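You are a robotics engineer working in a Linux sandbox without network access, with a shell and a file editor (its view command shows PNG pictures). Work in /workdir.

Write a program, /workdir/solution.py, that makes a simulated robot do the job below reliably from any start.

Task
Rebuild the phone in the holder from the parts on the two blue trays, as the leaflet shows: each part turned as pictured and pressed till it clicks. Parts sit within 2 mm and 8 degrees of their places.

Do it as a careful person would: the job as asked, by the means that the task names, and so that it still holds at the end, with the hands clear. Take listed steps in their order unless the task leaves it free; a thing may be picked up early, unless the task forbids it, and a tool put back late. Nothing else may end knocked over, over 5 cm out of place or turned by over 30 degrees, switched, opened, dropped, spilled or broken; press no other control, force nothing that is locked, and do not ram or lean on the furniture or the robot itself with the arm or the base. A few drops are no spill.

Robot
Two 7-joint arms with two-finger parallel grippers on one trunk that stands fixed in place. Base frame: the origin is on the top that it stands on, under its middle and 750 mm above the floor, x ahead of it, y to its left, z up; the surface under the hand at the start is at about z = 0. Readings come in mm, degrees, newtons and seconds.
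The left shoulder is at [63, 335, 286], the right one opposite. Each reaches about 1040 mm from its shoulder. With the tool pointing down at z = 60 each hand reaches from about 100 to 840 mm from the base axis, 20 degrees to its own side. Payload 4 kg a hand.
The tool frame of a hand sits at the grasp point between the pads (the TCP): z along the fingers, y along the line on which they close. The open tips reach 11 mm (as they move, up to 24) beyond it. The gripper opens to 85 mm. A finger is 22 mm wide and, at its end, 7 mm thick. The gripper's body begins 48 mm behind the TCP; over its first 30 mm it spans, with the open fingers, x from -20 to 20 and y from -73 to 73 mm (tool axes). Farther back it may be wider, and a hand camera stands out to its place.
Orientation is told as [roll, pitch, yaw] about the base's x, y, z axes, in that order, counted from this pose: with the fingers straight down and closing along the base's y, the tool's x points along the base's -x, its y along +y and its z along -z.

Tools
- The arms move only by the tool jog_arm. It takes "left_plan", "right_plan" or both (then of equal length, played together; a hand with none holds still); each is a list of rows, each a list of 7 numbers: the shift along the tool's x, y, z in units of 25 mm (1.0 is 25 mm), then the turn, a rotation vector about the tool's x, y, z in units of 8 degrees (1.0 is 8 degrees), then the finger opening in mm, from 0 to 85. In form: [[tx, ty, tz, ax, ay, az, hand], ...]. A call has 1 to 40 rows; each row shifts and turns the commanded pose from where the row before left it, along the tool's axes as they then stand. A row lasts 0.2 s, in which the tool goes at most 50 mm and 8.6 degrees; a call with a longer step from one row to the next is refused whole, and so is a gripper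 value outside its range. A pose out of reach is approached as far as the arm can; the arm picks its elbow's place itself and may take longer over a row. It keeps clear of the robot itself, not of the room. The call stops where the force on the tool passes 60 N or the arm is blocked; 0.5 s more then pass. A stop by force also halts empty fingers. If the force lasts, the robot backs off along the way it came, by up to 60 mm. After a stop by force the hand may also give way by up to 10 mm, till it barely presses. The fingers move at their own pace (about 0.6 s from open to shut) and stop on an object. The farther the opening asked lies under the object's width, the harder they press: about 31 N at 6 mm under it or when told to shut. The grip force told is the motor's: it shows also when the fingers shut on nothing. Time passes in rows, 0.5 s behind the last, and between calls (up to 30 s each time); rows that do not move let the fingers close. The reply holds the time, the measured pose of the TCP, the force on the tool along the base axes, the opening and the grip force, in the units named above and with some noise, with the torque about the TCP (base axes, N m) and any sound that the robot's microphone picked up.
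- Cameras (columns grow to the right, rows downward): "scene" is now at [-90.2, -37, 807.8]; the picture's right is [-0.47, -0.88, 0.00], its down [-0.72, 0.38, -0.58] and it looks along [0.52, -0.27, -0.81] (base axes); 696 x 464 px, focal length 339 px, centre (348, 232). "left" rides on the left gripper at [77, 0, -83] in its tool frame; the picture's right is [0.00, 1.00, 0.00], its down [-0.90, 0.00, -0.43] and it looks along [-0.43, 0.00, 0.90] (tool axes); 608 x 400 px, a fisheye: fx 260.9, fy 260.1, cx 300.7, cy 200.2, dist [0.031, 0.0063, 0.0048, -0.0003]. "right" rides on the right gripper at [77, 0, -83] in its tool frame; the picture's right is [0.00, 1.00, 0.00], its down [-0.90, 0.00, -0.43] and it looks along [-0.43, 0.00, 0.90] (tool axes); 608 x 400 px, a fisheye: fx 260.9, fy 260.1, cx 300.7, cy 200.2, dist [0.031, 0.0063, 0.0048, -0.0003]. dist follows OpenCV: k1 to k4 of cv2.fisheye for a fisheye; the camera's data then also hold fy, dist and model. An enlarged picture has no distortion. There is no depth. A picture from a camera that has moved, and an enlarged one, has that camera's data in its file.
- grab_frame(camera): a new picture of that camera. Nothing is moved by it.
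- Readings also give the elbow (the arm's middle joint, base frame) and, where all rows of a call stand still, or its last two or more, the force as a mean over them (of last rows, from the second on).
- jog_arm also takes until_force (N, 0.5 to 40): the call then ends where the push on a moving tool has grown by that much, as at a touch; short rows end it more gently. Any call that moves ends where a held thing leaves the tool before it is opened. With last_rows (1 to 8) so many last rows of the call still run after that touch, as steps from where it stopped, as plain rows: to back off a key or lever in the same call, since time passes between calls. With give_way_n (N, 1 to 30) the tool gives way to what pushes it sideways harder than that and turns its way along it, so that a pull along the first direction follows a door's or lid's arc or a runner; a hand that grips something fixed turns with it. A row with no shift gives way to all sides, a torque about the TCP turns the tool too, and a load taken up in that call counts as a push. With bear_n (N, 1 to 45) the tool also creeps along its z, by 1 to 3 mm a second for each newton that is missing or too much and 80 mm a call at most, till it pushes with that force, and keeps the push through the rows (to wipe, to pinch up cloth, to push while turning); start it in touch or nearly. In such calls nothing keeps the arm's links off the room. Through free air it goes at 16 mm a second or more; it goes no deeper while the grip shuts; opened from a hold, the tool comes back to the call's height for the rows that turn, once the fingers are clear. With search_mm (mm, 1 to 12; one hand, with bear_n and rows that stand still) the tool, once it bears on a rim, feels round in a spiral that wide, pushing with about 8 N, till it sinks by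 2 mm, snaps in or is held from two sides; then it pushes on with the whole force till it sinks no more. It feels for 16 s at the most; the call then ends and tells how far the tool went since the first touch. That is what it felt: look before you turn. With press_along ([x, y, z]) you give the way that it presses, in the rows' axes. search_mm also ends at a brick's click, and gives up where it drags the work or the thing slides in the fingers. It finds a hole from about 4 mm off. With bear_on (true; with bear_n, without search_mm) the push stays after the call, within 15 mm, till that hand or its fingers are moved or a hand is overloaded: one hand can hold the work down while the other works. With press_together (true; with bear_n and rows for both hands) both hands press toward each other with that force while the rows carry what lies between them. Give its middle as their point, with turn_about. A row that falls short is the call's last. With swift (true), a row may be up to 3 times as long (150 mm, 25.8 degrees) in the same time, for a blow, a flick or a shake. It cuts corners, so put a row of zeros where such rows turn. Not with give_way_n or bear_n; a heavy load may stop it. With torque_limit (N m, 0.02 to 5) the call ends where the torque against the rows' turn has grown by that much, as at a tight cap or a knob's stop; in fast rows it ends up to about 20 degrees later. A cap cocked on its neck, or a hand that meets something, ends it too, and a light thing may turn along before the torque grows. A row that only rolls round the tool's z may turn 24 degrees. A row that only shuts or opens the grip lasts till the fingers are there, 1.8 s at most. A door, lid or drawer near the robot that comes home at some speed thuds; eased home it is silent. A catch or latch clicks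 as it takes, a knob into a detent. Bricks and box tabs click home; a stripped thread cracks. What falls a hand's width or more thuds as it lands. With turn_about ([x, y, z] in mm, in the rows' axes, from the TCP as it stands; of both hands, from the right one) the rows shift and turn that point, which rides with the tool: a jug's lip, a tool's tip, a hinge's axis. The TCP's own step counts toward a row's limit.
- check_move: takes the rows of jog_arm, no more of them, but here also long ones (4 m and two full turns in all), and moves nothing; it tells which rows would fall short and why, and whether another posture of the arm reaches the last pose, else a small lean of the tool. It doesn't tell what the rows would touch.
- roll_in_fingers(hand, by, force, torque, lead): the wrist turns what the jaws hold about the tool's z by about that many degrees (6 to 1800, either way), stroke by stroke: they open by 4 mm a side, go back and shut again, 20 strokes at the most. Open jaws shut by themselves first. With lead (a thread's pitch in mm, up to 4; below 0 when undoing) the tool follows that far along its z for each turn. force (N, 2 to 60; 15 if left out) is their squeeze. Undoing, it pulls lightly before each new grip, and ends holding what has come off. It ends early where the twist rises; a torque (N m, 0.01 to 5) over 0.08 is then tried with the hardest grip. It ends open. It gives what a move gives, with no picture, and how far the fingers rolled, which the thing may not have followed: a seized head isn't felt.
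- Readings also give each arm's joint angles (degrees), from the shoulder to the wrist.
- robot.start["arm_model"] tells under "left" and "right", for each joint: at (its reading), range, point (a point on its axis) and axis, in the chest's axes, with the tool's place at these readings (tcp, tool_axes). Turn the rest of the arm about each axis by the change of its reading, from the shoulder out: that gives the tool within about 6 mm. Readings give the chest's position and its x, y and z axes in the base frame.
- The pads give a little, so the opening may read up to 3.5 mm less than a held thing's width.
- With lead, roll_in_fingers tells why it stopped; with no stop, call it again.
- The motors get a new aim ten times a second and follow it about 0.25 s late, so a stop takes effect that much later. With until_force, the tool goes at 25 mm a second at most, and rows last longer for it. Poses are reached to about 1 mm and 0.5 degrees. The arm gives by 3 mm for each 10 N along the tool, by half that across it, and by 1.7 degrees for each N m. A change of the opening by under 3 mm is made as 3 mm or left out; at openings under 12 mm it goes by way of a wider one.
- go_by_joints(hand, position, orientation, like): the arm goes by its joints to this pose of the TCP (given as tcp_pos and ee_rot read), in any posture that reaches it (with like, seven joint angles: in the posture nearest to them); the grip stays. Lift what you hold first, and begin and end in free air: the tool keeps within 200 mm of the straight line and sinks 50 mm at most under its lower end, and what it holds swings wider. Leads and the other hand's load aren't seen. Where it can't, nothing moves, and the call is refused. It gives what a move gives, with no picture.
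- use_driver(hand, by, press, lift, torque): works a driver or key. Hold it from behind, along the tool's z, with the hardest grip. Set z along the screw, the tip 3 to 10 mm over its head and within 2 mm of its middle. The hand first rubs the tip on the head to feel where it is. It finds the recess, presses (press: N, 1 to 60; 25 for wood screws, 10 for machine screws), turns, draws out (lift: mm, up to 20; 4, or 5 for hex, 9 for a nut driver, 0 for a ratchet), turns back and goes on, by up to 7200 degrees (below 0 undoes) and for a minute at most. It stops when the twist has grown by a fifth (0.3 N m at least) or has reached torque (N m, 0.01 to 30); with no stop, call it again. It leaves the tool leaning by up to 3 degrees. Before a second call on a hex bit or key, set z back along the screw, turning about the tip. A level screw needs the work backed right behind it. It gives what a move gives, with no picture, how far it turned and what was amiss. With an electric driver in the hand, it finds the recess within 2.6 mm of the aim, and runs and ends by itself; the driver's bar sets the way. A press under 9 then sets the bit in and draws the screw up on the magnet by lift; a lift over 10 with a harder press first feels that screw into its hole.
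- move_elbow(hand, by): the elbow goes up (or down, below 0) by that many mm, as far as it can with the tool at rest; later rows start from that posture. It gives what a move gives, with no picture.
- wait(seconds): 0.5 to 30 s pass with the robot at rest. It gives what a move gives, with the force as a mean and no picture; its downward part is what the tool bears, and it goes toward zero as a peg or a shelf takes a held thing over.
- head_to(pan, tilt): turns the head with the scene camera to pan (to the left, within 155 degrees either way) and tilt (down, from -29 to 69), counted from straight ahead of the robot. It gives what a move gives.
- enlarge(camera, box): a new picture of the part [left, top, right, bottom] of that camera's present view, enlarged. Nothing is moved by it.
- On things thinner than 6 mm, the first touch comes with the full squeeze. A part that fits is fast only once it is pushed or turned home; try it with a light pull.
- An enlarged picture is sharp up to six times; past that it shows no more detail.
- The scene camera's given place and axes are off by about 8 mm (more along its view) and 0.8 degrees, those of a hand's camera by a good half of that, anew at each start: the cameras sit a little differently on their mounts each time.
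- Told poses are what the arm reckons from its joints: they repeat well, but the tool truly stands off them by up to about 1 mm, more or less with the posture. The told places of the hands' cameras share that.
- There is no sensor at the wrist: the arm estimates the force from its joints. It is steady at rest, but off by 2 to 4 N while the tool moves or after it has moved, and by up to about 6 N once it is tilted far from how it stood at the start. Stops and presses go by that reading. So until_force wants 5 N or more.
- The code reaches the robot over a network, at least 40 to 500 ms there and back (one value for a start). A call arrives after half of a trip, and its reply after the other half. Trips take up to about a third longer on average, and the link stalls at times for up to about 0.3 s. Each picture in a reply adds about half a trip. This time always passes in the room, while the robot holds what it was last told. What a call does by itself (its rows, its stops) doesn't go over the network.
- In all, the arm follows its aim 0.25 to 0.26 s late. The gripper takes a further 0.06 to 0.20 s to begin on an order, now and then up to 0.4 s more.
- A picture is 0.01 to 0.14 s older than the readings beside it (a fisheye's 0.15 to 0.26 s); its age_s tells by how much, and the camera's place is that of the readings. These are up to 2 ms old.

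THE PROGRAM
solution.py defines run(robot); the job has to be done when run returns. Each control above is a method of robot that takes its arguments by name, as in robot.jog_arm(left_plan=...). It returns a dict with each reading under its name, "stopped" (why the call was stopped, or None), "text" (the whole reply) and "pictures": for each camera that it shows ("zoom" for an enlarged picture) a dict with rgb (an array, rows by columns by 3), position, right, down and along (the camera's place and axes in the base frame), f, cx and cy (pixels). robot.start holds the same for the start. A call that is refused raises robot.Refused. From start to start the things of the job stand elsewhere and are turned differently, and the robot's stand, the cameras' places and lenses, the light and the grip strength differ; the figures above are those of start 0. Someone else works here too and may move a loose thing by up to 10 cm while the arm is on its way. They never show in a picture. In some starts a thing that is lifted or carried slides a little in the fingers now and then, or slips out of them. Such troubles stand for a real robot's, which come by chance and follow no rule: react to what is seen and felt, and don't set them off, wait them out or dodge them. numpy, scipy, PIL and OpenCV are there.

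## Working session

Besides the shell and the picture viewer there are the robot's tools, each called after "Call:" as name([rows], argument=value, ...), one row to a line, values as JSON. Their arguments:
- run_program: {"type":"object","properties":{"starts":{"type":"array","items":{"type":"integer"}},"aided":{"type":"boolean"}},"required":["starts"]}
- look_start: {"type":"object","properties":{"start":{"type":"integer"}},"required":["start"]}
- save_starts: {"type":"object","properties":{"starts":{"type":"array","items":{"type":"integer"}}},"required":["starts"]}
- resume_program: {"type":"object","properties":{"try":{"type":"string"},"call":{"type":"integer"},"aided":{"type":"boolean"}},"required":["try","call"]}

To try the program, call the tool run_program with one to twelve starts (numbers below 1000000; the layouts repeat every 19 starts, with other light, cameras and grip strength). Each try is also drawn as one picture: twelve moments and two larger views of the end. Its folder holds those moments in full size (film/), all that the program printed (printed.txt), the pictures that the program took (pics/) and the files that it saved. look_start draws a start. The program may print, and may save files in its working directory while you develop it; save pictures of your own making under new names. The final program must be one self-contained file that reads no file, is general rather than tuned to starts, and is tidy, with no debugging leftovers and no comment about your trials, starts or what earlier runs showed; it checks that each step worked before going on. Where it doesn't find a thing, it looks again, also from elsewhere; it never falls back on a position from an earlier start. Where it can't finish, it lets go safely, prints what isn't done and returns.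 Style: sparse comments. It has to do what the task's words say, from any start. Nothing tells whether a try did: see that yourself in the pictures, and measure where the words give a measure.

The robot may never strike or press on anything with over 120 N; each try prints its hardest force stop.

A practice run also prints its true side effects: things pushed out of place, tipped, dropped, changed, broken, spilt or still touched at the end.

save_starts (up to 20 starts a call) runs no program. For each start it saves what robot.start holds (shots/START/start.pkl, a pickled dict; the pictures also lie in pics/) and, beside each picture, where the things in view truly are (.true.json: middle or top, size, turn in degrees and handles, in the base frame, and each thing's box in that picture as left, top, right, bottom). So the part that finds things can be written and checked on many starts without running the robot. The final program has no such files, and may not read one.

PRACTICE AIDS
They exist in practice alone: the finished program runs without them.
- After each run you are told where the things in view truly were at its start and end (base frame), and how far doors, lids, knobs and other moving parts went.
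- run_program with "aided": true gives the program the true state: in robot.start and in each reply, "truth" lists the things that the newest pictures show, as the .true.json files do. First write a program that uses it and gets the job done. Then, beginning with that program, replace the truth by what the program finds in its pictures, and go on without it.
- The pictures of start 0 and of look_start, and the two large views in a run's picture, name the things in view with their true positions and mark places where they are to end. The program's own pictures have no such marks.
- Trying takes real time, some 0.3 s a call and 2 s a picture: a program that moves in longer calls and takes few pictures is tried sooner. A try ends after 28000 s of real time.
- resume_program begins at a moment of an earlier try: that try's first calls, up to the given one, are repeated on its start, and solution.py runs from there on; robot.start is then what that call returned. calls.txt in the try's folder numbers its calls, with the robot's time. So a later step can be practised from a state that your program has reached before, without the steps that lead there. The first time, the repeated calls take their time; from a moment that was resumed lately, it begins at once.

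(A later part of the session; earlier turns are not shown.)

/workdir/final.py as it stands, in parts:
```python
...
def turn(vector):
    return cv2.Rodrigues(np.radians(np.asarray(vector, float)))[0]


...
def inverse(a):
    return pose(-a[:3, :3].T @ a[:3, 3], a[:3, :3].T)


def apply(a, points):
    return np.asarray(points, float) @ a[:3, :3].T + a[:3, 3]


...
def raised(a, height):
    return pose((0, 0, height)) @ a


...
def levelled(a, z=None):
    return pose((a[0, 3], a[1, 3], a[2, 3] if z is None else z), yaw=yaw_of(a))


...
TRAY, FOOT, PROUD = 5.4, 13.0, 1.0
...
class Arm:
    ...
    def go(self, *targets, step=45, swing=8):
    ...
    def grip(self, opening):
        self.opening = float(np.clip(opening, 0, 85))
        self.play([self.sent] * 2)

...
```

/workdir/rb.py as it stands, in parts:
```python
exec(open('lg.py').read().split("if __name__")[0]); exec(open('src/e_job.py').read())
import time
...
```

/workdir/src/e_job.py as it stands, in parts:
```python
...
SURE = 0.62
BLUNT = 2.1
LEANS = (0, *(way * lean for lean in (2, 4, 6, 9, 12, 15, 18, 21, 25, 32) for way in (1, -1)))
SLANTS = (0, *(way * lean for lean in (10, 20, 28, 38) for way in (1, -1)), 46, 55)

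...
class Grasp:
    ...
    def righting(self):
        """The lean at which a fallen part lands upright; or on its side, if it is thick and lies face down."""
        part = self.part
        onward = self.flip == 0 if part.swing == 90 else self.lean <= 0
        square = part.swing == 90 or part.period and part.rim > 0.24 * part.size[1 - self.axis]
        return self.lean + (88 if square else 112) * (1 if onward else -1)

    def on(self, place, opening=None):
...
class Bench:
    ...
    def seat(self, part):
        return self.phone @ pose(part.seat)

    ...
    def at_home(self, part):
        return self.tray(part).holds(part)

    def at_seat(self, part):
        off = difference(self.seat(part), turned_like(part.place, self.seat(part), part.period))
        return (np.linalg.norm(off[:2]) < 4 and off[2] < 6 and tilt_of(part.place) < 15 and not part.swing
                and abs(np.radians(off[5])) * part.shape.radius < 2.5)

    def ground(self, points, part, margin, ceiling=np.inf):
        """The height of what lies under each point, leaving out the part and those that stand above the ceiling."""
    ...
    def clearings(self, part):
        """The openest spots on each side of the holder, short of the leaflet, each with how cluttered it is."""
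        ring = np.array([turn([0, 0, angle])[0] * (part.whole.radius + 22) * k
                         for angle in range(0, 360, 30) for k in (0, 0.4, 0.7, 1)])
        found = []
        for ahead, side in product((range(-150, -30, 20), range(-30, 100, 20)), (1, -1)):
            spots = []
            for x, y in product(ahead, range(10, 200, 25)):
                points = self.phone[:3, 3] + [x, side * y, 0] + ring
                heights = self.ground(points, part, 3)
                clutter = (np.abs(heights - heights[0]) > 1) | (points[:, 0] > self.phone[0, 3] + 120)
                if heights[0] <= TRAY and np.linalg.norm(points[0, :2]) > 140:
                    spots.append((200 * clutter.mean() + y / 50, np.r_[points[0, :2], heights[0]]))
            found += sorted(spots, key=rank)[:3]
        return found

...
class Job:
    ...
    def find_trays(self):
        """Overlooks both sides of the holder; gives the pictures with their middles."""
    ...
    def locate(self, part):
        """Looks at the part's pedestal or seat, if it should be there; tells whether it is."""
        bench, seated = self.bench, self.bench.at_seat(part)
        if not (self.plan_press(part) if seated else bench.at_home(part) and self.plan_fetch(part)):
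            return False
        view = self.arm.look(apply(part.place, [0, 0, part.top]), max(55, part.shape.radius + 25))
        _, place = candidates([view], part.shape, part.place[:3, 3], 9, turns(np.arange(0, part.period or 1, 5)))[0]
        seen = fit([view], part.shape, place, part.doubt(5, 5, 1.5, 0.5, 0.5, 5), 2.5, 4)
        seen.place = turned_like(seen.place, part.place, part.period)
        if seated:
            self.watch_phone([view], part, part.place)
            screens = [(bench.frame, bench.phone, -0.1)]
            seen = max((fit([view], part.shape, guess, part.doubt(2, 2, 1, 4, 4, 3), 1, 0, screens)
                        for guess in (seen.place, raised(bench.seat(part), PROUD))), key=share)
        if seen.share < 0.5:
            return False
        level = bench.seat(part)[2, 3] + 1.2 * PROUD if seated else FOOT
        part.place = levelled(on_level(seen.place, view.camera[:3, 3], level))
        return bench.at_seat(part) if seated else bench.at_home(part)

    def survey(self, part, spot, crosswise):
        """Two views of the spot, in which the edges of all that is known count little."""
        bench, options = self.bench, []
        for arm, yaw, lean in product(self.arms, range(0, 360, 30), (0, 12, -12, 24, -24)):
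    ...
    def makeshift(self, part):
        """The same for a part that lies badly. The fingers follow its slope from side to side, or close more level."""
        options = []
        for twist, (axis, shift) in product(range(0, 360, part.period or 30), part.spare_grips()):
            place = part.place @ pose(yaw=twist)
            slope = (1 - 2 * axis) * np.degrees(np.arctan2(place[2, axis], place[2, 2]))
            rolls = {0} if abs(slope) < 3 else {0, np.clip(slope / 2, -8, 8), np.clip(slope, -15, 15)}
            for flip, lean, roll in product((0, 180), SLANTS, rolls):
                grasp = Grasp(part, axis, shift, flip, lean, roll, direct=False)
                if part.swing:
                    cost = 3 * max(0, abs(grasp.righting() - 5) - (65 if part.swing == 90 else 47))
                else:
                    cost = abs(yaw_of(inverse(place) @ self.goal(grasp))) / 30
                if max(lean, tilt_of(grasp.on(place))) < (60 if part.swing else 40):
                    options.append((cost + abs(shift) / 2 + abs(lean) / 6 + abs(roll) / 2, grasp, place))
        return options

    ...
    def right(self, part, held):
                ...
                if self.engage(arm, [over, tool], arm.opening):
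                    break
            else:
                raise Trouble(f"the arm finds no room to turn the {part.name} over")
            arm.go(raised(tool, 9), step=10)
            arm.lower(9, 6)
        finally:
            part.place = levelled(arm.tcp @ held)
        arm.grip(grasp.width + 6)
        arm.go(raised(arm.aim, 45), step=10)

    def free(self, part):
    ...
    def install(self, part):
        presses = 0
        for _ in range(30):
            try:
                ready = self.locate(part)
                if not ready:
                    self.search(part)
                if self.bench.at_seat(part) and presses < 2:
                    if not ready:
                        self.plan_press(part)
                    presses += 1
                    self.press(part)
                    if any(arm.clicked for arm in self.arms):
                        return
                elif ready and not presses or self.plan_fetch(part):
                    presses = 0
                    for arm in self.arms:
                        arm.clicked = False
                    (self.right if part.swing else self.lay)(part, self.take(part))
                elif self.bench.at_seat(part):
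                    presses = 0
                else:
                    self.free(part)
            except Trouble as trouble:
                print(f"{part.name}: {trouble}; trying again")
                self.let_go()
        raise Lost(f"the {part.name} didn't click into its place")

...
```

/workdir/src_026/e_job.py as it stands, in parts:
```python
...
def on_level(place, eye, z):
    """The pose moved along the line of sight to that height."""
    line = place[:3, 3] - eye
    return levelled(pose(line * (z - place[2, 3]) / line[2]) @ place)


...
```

```bash
cd /workdir; sed -i 's/\[:1100\]/[:1700]/' sm.py; python sm.py 038_start24
```

```text
24 front camera: v7 0.60 s180 | T [331 99 3] 97 180 | F[331 101 0] y-81 t0 | g(r,1,-4,-38,0,) | RIGHT82 | v10 1.08 s0 | T [363 146 3] -60 0 | F[363 146 0] y-150 t0 | g(r,0,0,0,0,) | g(r,1,4,0,0,D) | HOME
24 rear camera: v16 0.75 s180 | T [357 119 3] 82 180 | F[357 121 0] y82 t0 | g(r,1,0,-38,0,) | RIGHT108 | v19 0.12 s90 | T [304 205 17] -55 90 | v21 0.11 s180 | v25 0.07 s180 | v27 0.13 s180 | v29 0.06 s90 | v31 -0.00 s90 | LOST the rear camera isn't to be found | g(r,0,0,0,0,D)
24 shield can: v35 0.51 s180 | T [157 28 1] 60 180 | F[157 29 0] y-120 t0 | g(r,1,-4,-38,0,) | RIGHT108 | v38 0.73 s0 | T [367 122 1] -100 0 | F[367 123 0] y-100 t0 | g(r,1,0,-10,0,) | g(r,0,0,0,0,D) | HOME | g(r,0,0,0,0,D)
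24 charging board: v44 0.37 s90 | T [307 212 14] -37 89 | v46 0.01 s0 | v50 -0.02 s90 | v52 0.04 s180 | v54 0.27 s90 | v56 0.06 s90 | F[309 213 7] y-38 t6 | g(r,0,0,-20,0,) | RIGHT79 | v59 0.74 s0 | T [159 61 3] -92 0 | F[160 62 0] y-92 t0 | g(r,0,0,20,0,) | g(r,0,0,0,0,D) | HOME
24 loudspeaker: v65 0.93 s0 | T [249 130 5] -100 16 | F[250 132 3] y-100 t14 | g(r,1,0,-10,0,) | g(r,1,1,0,0,D) | HOME
24 vibration motor: v71 0.83 s180 | T [247 149 7] 78 180 | F[246 150 5] y-109 t0 | g(l,0,0,-38,0,) | !fingers missed the vibration motor | v74 0.71 s180 | T [246 145 7] 86 180 | F[246 146 5] y-109 t0 | g(l,0,0,-28,0,) | RIGHT98 | v77 0.83 s180 | T [372 143 2] 136 180 | F[372 144 0] y-109 t0 | g(l,0,0,-38,0,) | !fingers missed the vibration motor | v80 0.83 s180 | T [374 129 2] 137 180 | F[374 129 0] y-109 t0 | g(l,0,0,-28,0,) | RIGHT98 | v83 0.82 s180 | T [372 142 2] 113 180 | F[372 143 0] y-109 t0 | g(l,0,0,-20,0,) | RIGHT90 | v86 0.56 s90 | T [370 132 6] 171 90 | F[372 132 1] y171 t21 | g(l,0,0,-20,-15,) | RIGHT88 | LOST dev stop
24 sim reader: v91 0.67 s180 | T [287 141 7] 67 180 | F[287 142 5] y-113 t0 | g(l,1,0,-38,0,) | RIGHT88 | v94 0.12 s0 | T [370 134 10] 99 90 | v96 0.12 s0 | v100 0.09 s180 | v102 0.50 s90 | F[369 135 5] y167 t0 | g(r,0,0,-20,0,) | RIGHT87 | v105 0.72 s0 | T [362 124 4] -119 23 | F[362 126 2] y-119 t24 | g(l,1,0,-28,0,) | g(r,0,0,0,0,D) | HOME | g(r,0,29,0,0,D)
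24 flex strip: v111 0.71 s180 | T [187 72 8] 107 170 | F[187 72 7] y-74 t10 | g(r,0,-29,55,0,) | !fingers missed the flex strip | v114 0.68 s180 | T [188 68 8] 108 169 | F[188 69 6] y-72 t11 | g(r,0,29,55,0,) | RIGHT98 | v117 0.02 s90 | T [145 -19 81] 66 93 | v119 0.07 s0 | T [113 18 81] -24 93 | : thud'] | v123 0.03 s90 | T [188 -192 6] 25 169 | v125 0.01 s0 | v127 0.04 s90 | v129 0.07 s180 | LOST the flex strip isn't to be found
```

```bash
cd /workdir && grep -n "RIGHTED\|right.lower\|right.grip\|^== " runs/038_start24/log.txt | cut -c1-170; python lg.py 038_start24 4 19p 21p 44p 46p 94p 102p 117p 116p 73p 79p 86p 88p
```

```text
8:== front camera
30:127 r right.lower tips [364.09 143.43   7.75] F [-0.9  2.1 -0.6] w 9.9 18.8  
31:129 r right.grip tips [364.19 143.55   7.86] F [-0.5  0.2 -1.4] w 16.0 0.0  
32:  RIGHTED (82) [367.77 137.21  17.23] [  85.   77.   42.   37.   -5.   99. -122.] 6.3s
51:== rear camera
73:283 r right.lower tips [307.65 208.73  29.18] F [ 0.3 -1.6  4.5] w 13.3 15.8 STOP 
74:284 r right.grip tips [307.72 207.91  29.57] F [ 0.5 -0.3  4.4] w 19.4 0.0  
75:  RIGHTED (108) [308.24 211.96  37.56] [ 48.  60.  -2. 132.  28. -80.   8.] 5.6s
114:== flip shield can
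119:558 r right.lower tips [151.14  18.02  26.67] F [ 1.2  2.  -1.8] w 15.2 16.1  
120:560 r right.grip tips [151.21  18.15  26.9 ] F [ 1.1  2.  -1.8] w 21.3 0.0  
121:  RIGHTED (105) [149.43  15.04  32.31] [ 68.  62.  -2.  68.  -6. 100.  -8.] 6.6s
124:== shield can
137:626 r right.lower tips [369.2  132.75  26.03] F [ 1.  -0.9  0.5] w 14.8 15.5 STOP 
138:628 r right.grip tips [368.93 132.66  25.85] F [-0.6 -3.3  0.2] w 21.3 0.1  
139:  RIGHTED (108) [369.52 134.73  37.85] [  6.  68. -33. 131.  40. -56.  35.] 5.2s
159:== flip charging board
164:738 r right.lower tips [309.23 210.63  23.44] F [-0.5 -0.7  1.8] w 30.4 18.5 STOP 
165:740 r right.grip tips [308.93 209.97  24.64] F [-1.8  0.4  3.5] w 36.5 0.1  
166:  RIGHTED (108) [309.31 210.74  29.54] [ 70.  62.  -0. 134. -10. -86.  -2.] 6.6s
169:== charging board
209:1022 r right.lower tips [155.63  61.19  10.06] F [ 3.5  2.  -0.8] w 30.4 18.8  
210:1024 r right.grip tips [156.21  61.22  10.64] F [ 2.   1.5 -0.5] w 36.5 0.0  
211:  RIGHTED (79) [150.18  61.2   17.22] [ 33.  65. -22.  83. -23.  78. 143.] 6.8s
230:== loudspeaker
259:== vibration motor
295:1271 l right.lower tips [369.43 131.84  23.24] F [ 1.8 -1.4  5. ] w 10.6 17.6  
296:1272 l right.grip tips [369.41 131.87  23.02] F [ 1.7 -1.1  5.3] w 16.7 0.0  
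297:  RIGHTED (98) [370.01 135.08  32.77] [  74.   70.   21.   78.   22.   91. -147.] 8.2s
324:1353 l right.lower tips [369.54 131.87  23.71] F [ 1.2 -0.8  3.2] w 10.6 17.3 STOP 
325:1355 l right.grip tips [369.29 131.92  23.74] F [ 1.1 -2.3  1.6] w 16.3 0.0  
326:  RIGHTED (98) [370.03 134.67  32.61] [  88.   77.   49.   79.    2.   87. -127.] 8.1s
339:1403 l right.lower tips [368.84 132.04  23.2 ] F [ 1.1 -0.9  4.3] w 10.6 17.4  
340:1404 l right.grip tips [369.34 131.74  22.98] F [ 2.5 -1.6  4.6] w 17.1 0.0  
341:  RIGHTED (90) [369.4  135.15  32.71] [  78.   71.   28.   78.   17.   90. -142.] 8.7s
354:1460 l right.lower tips [368.79 132.04  19.04] F [-0.2 -0.1  5. ] w 10.6 17.1  
355:1461 l right.grip tips [368.76 131.94  18.69] F [0.4 1.6 3.1] w 16.7 0.0  
356:  RIGHTED (88) [369.4  135.64  26.64] [  82.   72.   35.   80.   11.   87. -138.] 8.5s
362:== sim reader
384:1577 l right.lower tips [368.92 129.98   8.19] F [0.7 0.8 2.8] w 25.8 16.6  
385:1578 l right.grip tips [368.81 129.49   8.53] F [1.  1.4 1.9] w 31.9 0.0  
386:  RIGHTED (88) [369.97 135.95  14.91] [  86.   64.   47.   92.   -4.   71. -124.] 9.8s
416:1778 r right.lower tips [369.14 131.95  19.01] F [ 1.1 -4.   3.5] w 25.8 19.0  
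417:1780 r right.grip tips [369.02 131.5   18.95] F [ 0.5 -0.9  0.9] w 31.9 0.1  
418:  RIGHTED (87) [369.7  135.17  25.95] [  6.  68. -34. 131.  38. -53.  36.] 9.4s
438:== flip flex strip
443:1926 r right.lower tips [152.67  61.35   9.09] F [ 2.9  2.7 -1.9] w 12.2 17.9  
444:1927 r right.grip tips [152.65  62.28   9.25] F [ 3.   1.9 -1.7] w 18.2 0.0  
445:  RIGHTED (91) [149.79  60.16  44.36] [ 52.  63.  -4.  73. -24.  91. 155.] 10.4s
448:== flex strip
475:2059 r right.lower tips [147.87  18.16  11.71] F [ 0.1  3.  -1.9] w 11.8 17.8  
476:2061 r right.grip tips [147.88  18.12  11.78] F [ 0.2  2.9 -1.8] w 17.5 0.0  
477:  RIGHTED (98) [147.58  16.    45.38] [76. 58. -2. 75.  3. 91.  1.] 8.2s
```

View /workdir/tmp/a.png

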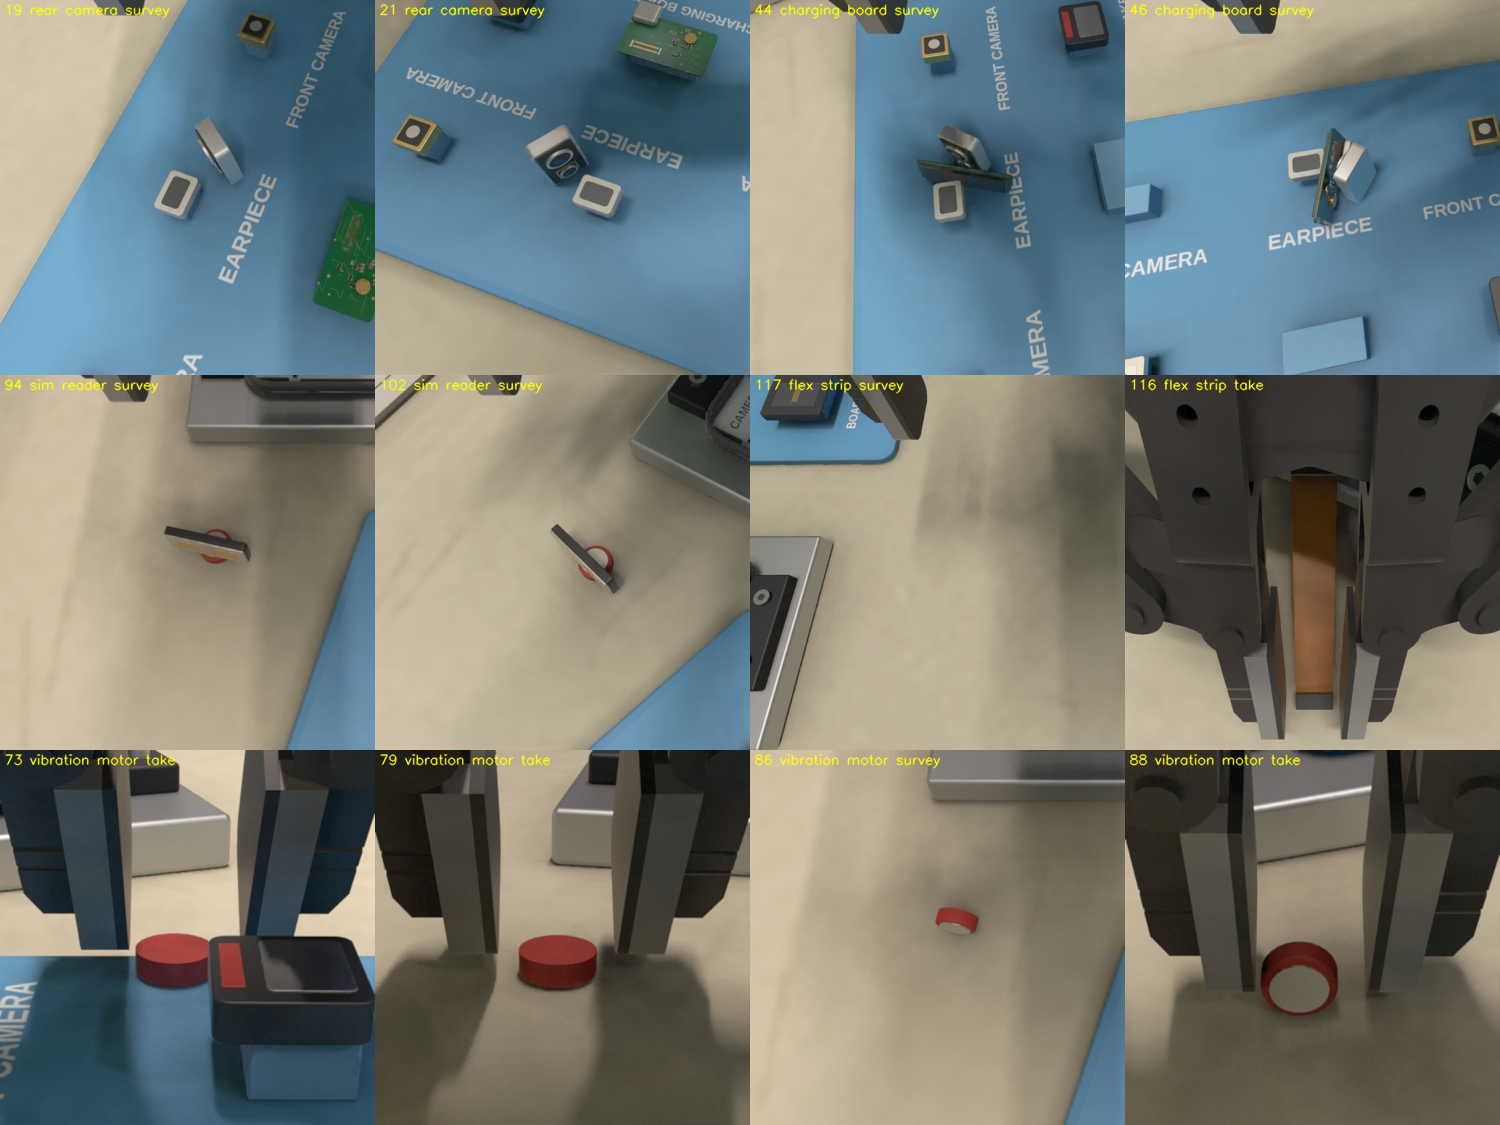

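```bash
cd /workdir && python - <<'E'
s=open('src/e_job.py').read()
def rep(a,b,n=1):
    global s
    assert s.count(a)==n,(a,s.count(a)); s=s.replace(a,b)
rep('''        """The lean at which a fallen part lands upright; or on its side, if it is thick and lies face down."""
        part = self.part
        onward = self.flip == 0 if part.swing == 90 else self.lean <= 0
        square = part.swing == 90 or part.period and part.rim > 0.24 * part.size[1 - self.axis]
        return self.lean + (88 if square else 112) * (1 if onward else -1)
''','''        """The lean at which to let go of a fallen part. A stubby one tips on by itself, a thin one has to be past upright."""
        part = self.part
        onward = self.flip == 0 if part.swing == 90 else self.lean <= 0
        stubby = part.swing == 90 or part.rim > STUBBY * part.size[1 - self.axis]
        return self.lean + (84 if stubby else 112) * (1 if onward else -1)

    def awkwardness(self):
        """What speaks against turning a fallen part over in this grasp."""
        part = self.part
        lacking = abs(self.righting() - 5) - (65 if part.swing == 90 else 48)
        endwise = part.swing == 180 and part.size.min() < part.rim / STUBBY < part.size[1 - self.axis]
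        inside = -apply(inverse(self.tips), part.sole)[:, 2].min() - 27
        return 3 * max(0, lacking) + 40 * endwise + 5 * max(0, inside) + 40 * (self.lean < -30 and not part.period)
''')
rep("BLUNT = 2.1\n","BLUNT = 2.1\nSTUBBY = 0.24\n")
rep("""                    cost = 3 * max(0, abs(grasp.righting() - 5) - (65 if part.swing == 90 else 47))
""","""                    cost = grasp.awkwardness()
""")
rep("""        ring = np.array([turn([0, 0, angle])[0] * (part.whole.radius + 22) * k
                         for angle in range(0, 360, 30) for k in (0, 0.4, 0.7, 1)])
""","""        shares = np.tile([0, 0.4, 0.7, 1], 12)
        ring = np.repeat([turn([0, 0, angle])[0] for angle in range(0, 360, 30)], 4, 0) * shares[:, None]
""")
rep("""[x, side * y, 0] + ring
                heights = self.ground(points, part, 3)
""","""[x, side * y, 0] + ring * (part.whole.radius + 18)
                heights = self.ground(points, part, 9)
""")
rep("""200 * clutter.mean() + y / 50""","""400 * (clutter * (1.3 - shares)).mean() + y / 50""")
rep("""        arm.grip(grasp.width + 6)
        arm.go(raised(arm.aim, 45), step=10)
""","""        arm.grip(grasp.width + 8)
        arm.opening = min(85.0, grasp.width + 40)
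        arm.go(raised(arm.aim, 45), step=10)
""")
rep("""        if seen.share < 0.5:
            return False
        level = bench.seat(part)[2, 3] + 1.2 * PROUD if seated else FOOT
        part.place = levelled(on_level(seen.place, view.camera[:3, 3], level))
        return bench.at_seat(part) if seated else bench.at_home(part)
""","""        level = bench.seat(part)[2, 3] + 1.2 * PROUD if seated else FOOT
        expected, part.place = part.place, levelled(on_level(seen.place, view.camera[:3, 3], level))
        if seen.share > 0.5 and (bench.at_seat(part) if seated else bench.at_home(part)):
            return True
        part.place = expected
        return False
""")
rep("""                ready = self.locate(part)
                if not ready:
""","""                ready = self.locate(part)
                if not ready and self.bench.at_home(part):
                    self.find_trays()
                    ready = self.locate(part)
                if not ready:
""")
open('src/e_job.py','w').write(s)
E
./build.sh dev.py; (timeout 500 python tmp/u5.py 4 12 > tmp/a1.txt 2>&1 & timeout 500 python tmp/u5.py 5 12 > tmp/a2.txt 2>&1; wait); cat tmp/a1.txt tmp/a2.txt
```

```text
13 slim batt s180 z0 | l ax1 lean -38 want 112 turn 108 fall 3 at [ 70. 185.] * 5+8s gap 189 mast 175
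 9 rear came s180 z5 | r ax0 lean -28 want 84 turn 84 fall 10 at [ 50. 135.]  2+10s | r ax0 lean -28 want 84 turn 84 fall 11 at [ 50. 135.]  2+10s gap 224 mast 93
 1 slim batt s180 z0 | l ax0 lean -38 want 112 turn 108 fall 1 at [  50. -110.] * 6+9s gap 131 mast 93
15 earpiece s180 z5 | r ax0 lean -28 want 84 turn 84 fall 16 at [ 70. -85.] * 5+9s | r ax0 lean -28 want 84 turn 84 fall 12 at [ 50. -85.]  3+8s gap 318 mast 280
15 sim reade s90 z5 | l ax0 lean 46 want 84 turn 79 fall 12 at [  70. -110.]  0+7s gap 126 mast 98
 3 sim reade s90 z5 | l ax0 lean -20 want 84 turn 84 fall 18 at [ 70. -85.] * 0+6s gap 169 mast 138
 6 front cam s180 z18 | r ax1 lean -38 want 84 turn 84 fall 17 at [50. 85.]  5+8s | r ax1 lean -28 want 84 turn 77 fall 10 at [50. 85.]  5+8s gap 212 mast 122
 5 flex stri s90 z0 | r ax0 lean -20 want 84 turn 84 fall 19 at [-150.   10.]  0+8s gap 281 mast 212
14 front cam s90 z0 | l ax0 lean -20 want 84 turn 84 fall 16 at [ 90. -85.] * 0+7s gap 226 mast 193
18 port brac s180 z5 | l ax0 lean -28 want 84 turn 84 fall 12 at [70. 85.]  3+7s | l ax0 lean -28 want 84 turn 84 fall 11 at [ 70. 135.]  3+7s gap 179 mast 88
 2 loudspeak s180 z0 | r ax0 lean -28 want 84 turn 84 fall 9 at [-150.   10.]  3+9s | r ax1 lean -28 want 84 turn 84 fall 7 at [-150.   10.]  1+7s gap 152 mast 137
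 5 loudspeak s90 z18 | r ax0 lean -20 want 84 turn 84 fall 16 at [-150.   10.]  0+8s gap 254 mast 138
12 port brac s180 z5 | l ax0 lean -28 want 84 turn 84 fall 11 at [50. 85.]  2+8s | l ax0 lean -28 want 84 turn 84 fall 11 at [50. 85.]  3+9s gap 247 mast 107
15 shield ca s180 z20 | r ax1 lean -28 want 112 turn 98 fall 6 at [ 70. -85.] * 8+9s gap 451 mast 316
12 flex stri s180 z0 nofetch ways 6 gap 1000000000 mast 1000000000
 1 vibration s180 z0 | r ax0 lean -28 want 84 turn 84 fall 14 at [ 90. -85.]  2+9s | r ax0 lean -28 want 84 turn 77 fall 12 at [ 50. -85.]  1+8s gap 190 mast 80
 3 port brac s90 z0 nofetch ways 12 gap 1000000000 mast 1000000000
 4 charging  s180 z5 | l ax1 lean -38 want 112 turn 108 fall 5 at [  70. -110.] * 1+5s gap 202 mast 170
 0 rear came s180 z5 | l ax1 lean -38 want 112 turn 108 fall 16 at [ 70. -85.]  3+8s gap 120 mast 141
 7 vibration s90 z5 | l ax0 lean -20 want 84 turn 84 fall 18 at [-150.  -10.]  0+9s gap 312 mast 103
10 front cam s180 z0 | r ax1 lean -28 want 84 turn 84 fall 11 at [70. 85.]  7+8s | r ax1 lean -28 want 84 turn 84 fall 11 at [70. 85.]  4+8s gap 212 mast 171
10 port brac s180 z0 | l ax0 lean 46 want 84 turn 84 fall 7 at [50. 85.]  5+9s | l ax0 lean -28 want 84 turn 84 fall 11 at [50. 85.]  4+9s gap 141 mast 112
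13 earpiece s90 z5 nofetch ways 19 gap 1000000000 mast 1000000000
 2 front cam s90 z0 | r ax0 lean -20 want 84 turn 84 fall 16 at [-150.   10.]  0+8s gap 277 mast 142
```

```bash
cd /workdir; ls; ls runs | tail -20; wc -l src/*.py; cat build.sh
```

```text
ba.py
base.py
build.sh
cl.sh
dev.py
exp.py
exp0.py
final.py
fr.py
kin.py
lg.py
mb.py
mkset.py
mkset2.py
mont.py
pics
rb.py
runs
sh.py
shots
sm.py
solution.py
src
src_026
src_031
src_034
src_035
start0
tl.py
tmp
tv.py
vis.py
027_start13
028_start13
029_start13
029_start5
029_start7
030_start13
031_start41
031_start43
032_start13
032_start7
033_start18
033_start9
034_start18
034_start9
035_start60
035_start65
035_start73
036_start9
037_start9
038_start24
   91 src/a_geom.py
  195 src/b_model.py
  358 src/c_vision.py
  280 src/d_arm.py
  692 src/e_job.py
 1616 total
#!/bin/sh
cd /workdir
python - "$@" <<'P'
import glob,sys
s='\n\n'.join(open(f).read().strip('\n')+'\n' for f in sorted(glob.glob('src/*.py')))
open('final.py','w').write(s)
open('solution.py','w').write(s+''.join(open(f).read() for f in sys.argv[1:]))
P
```

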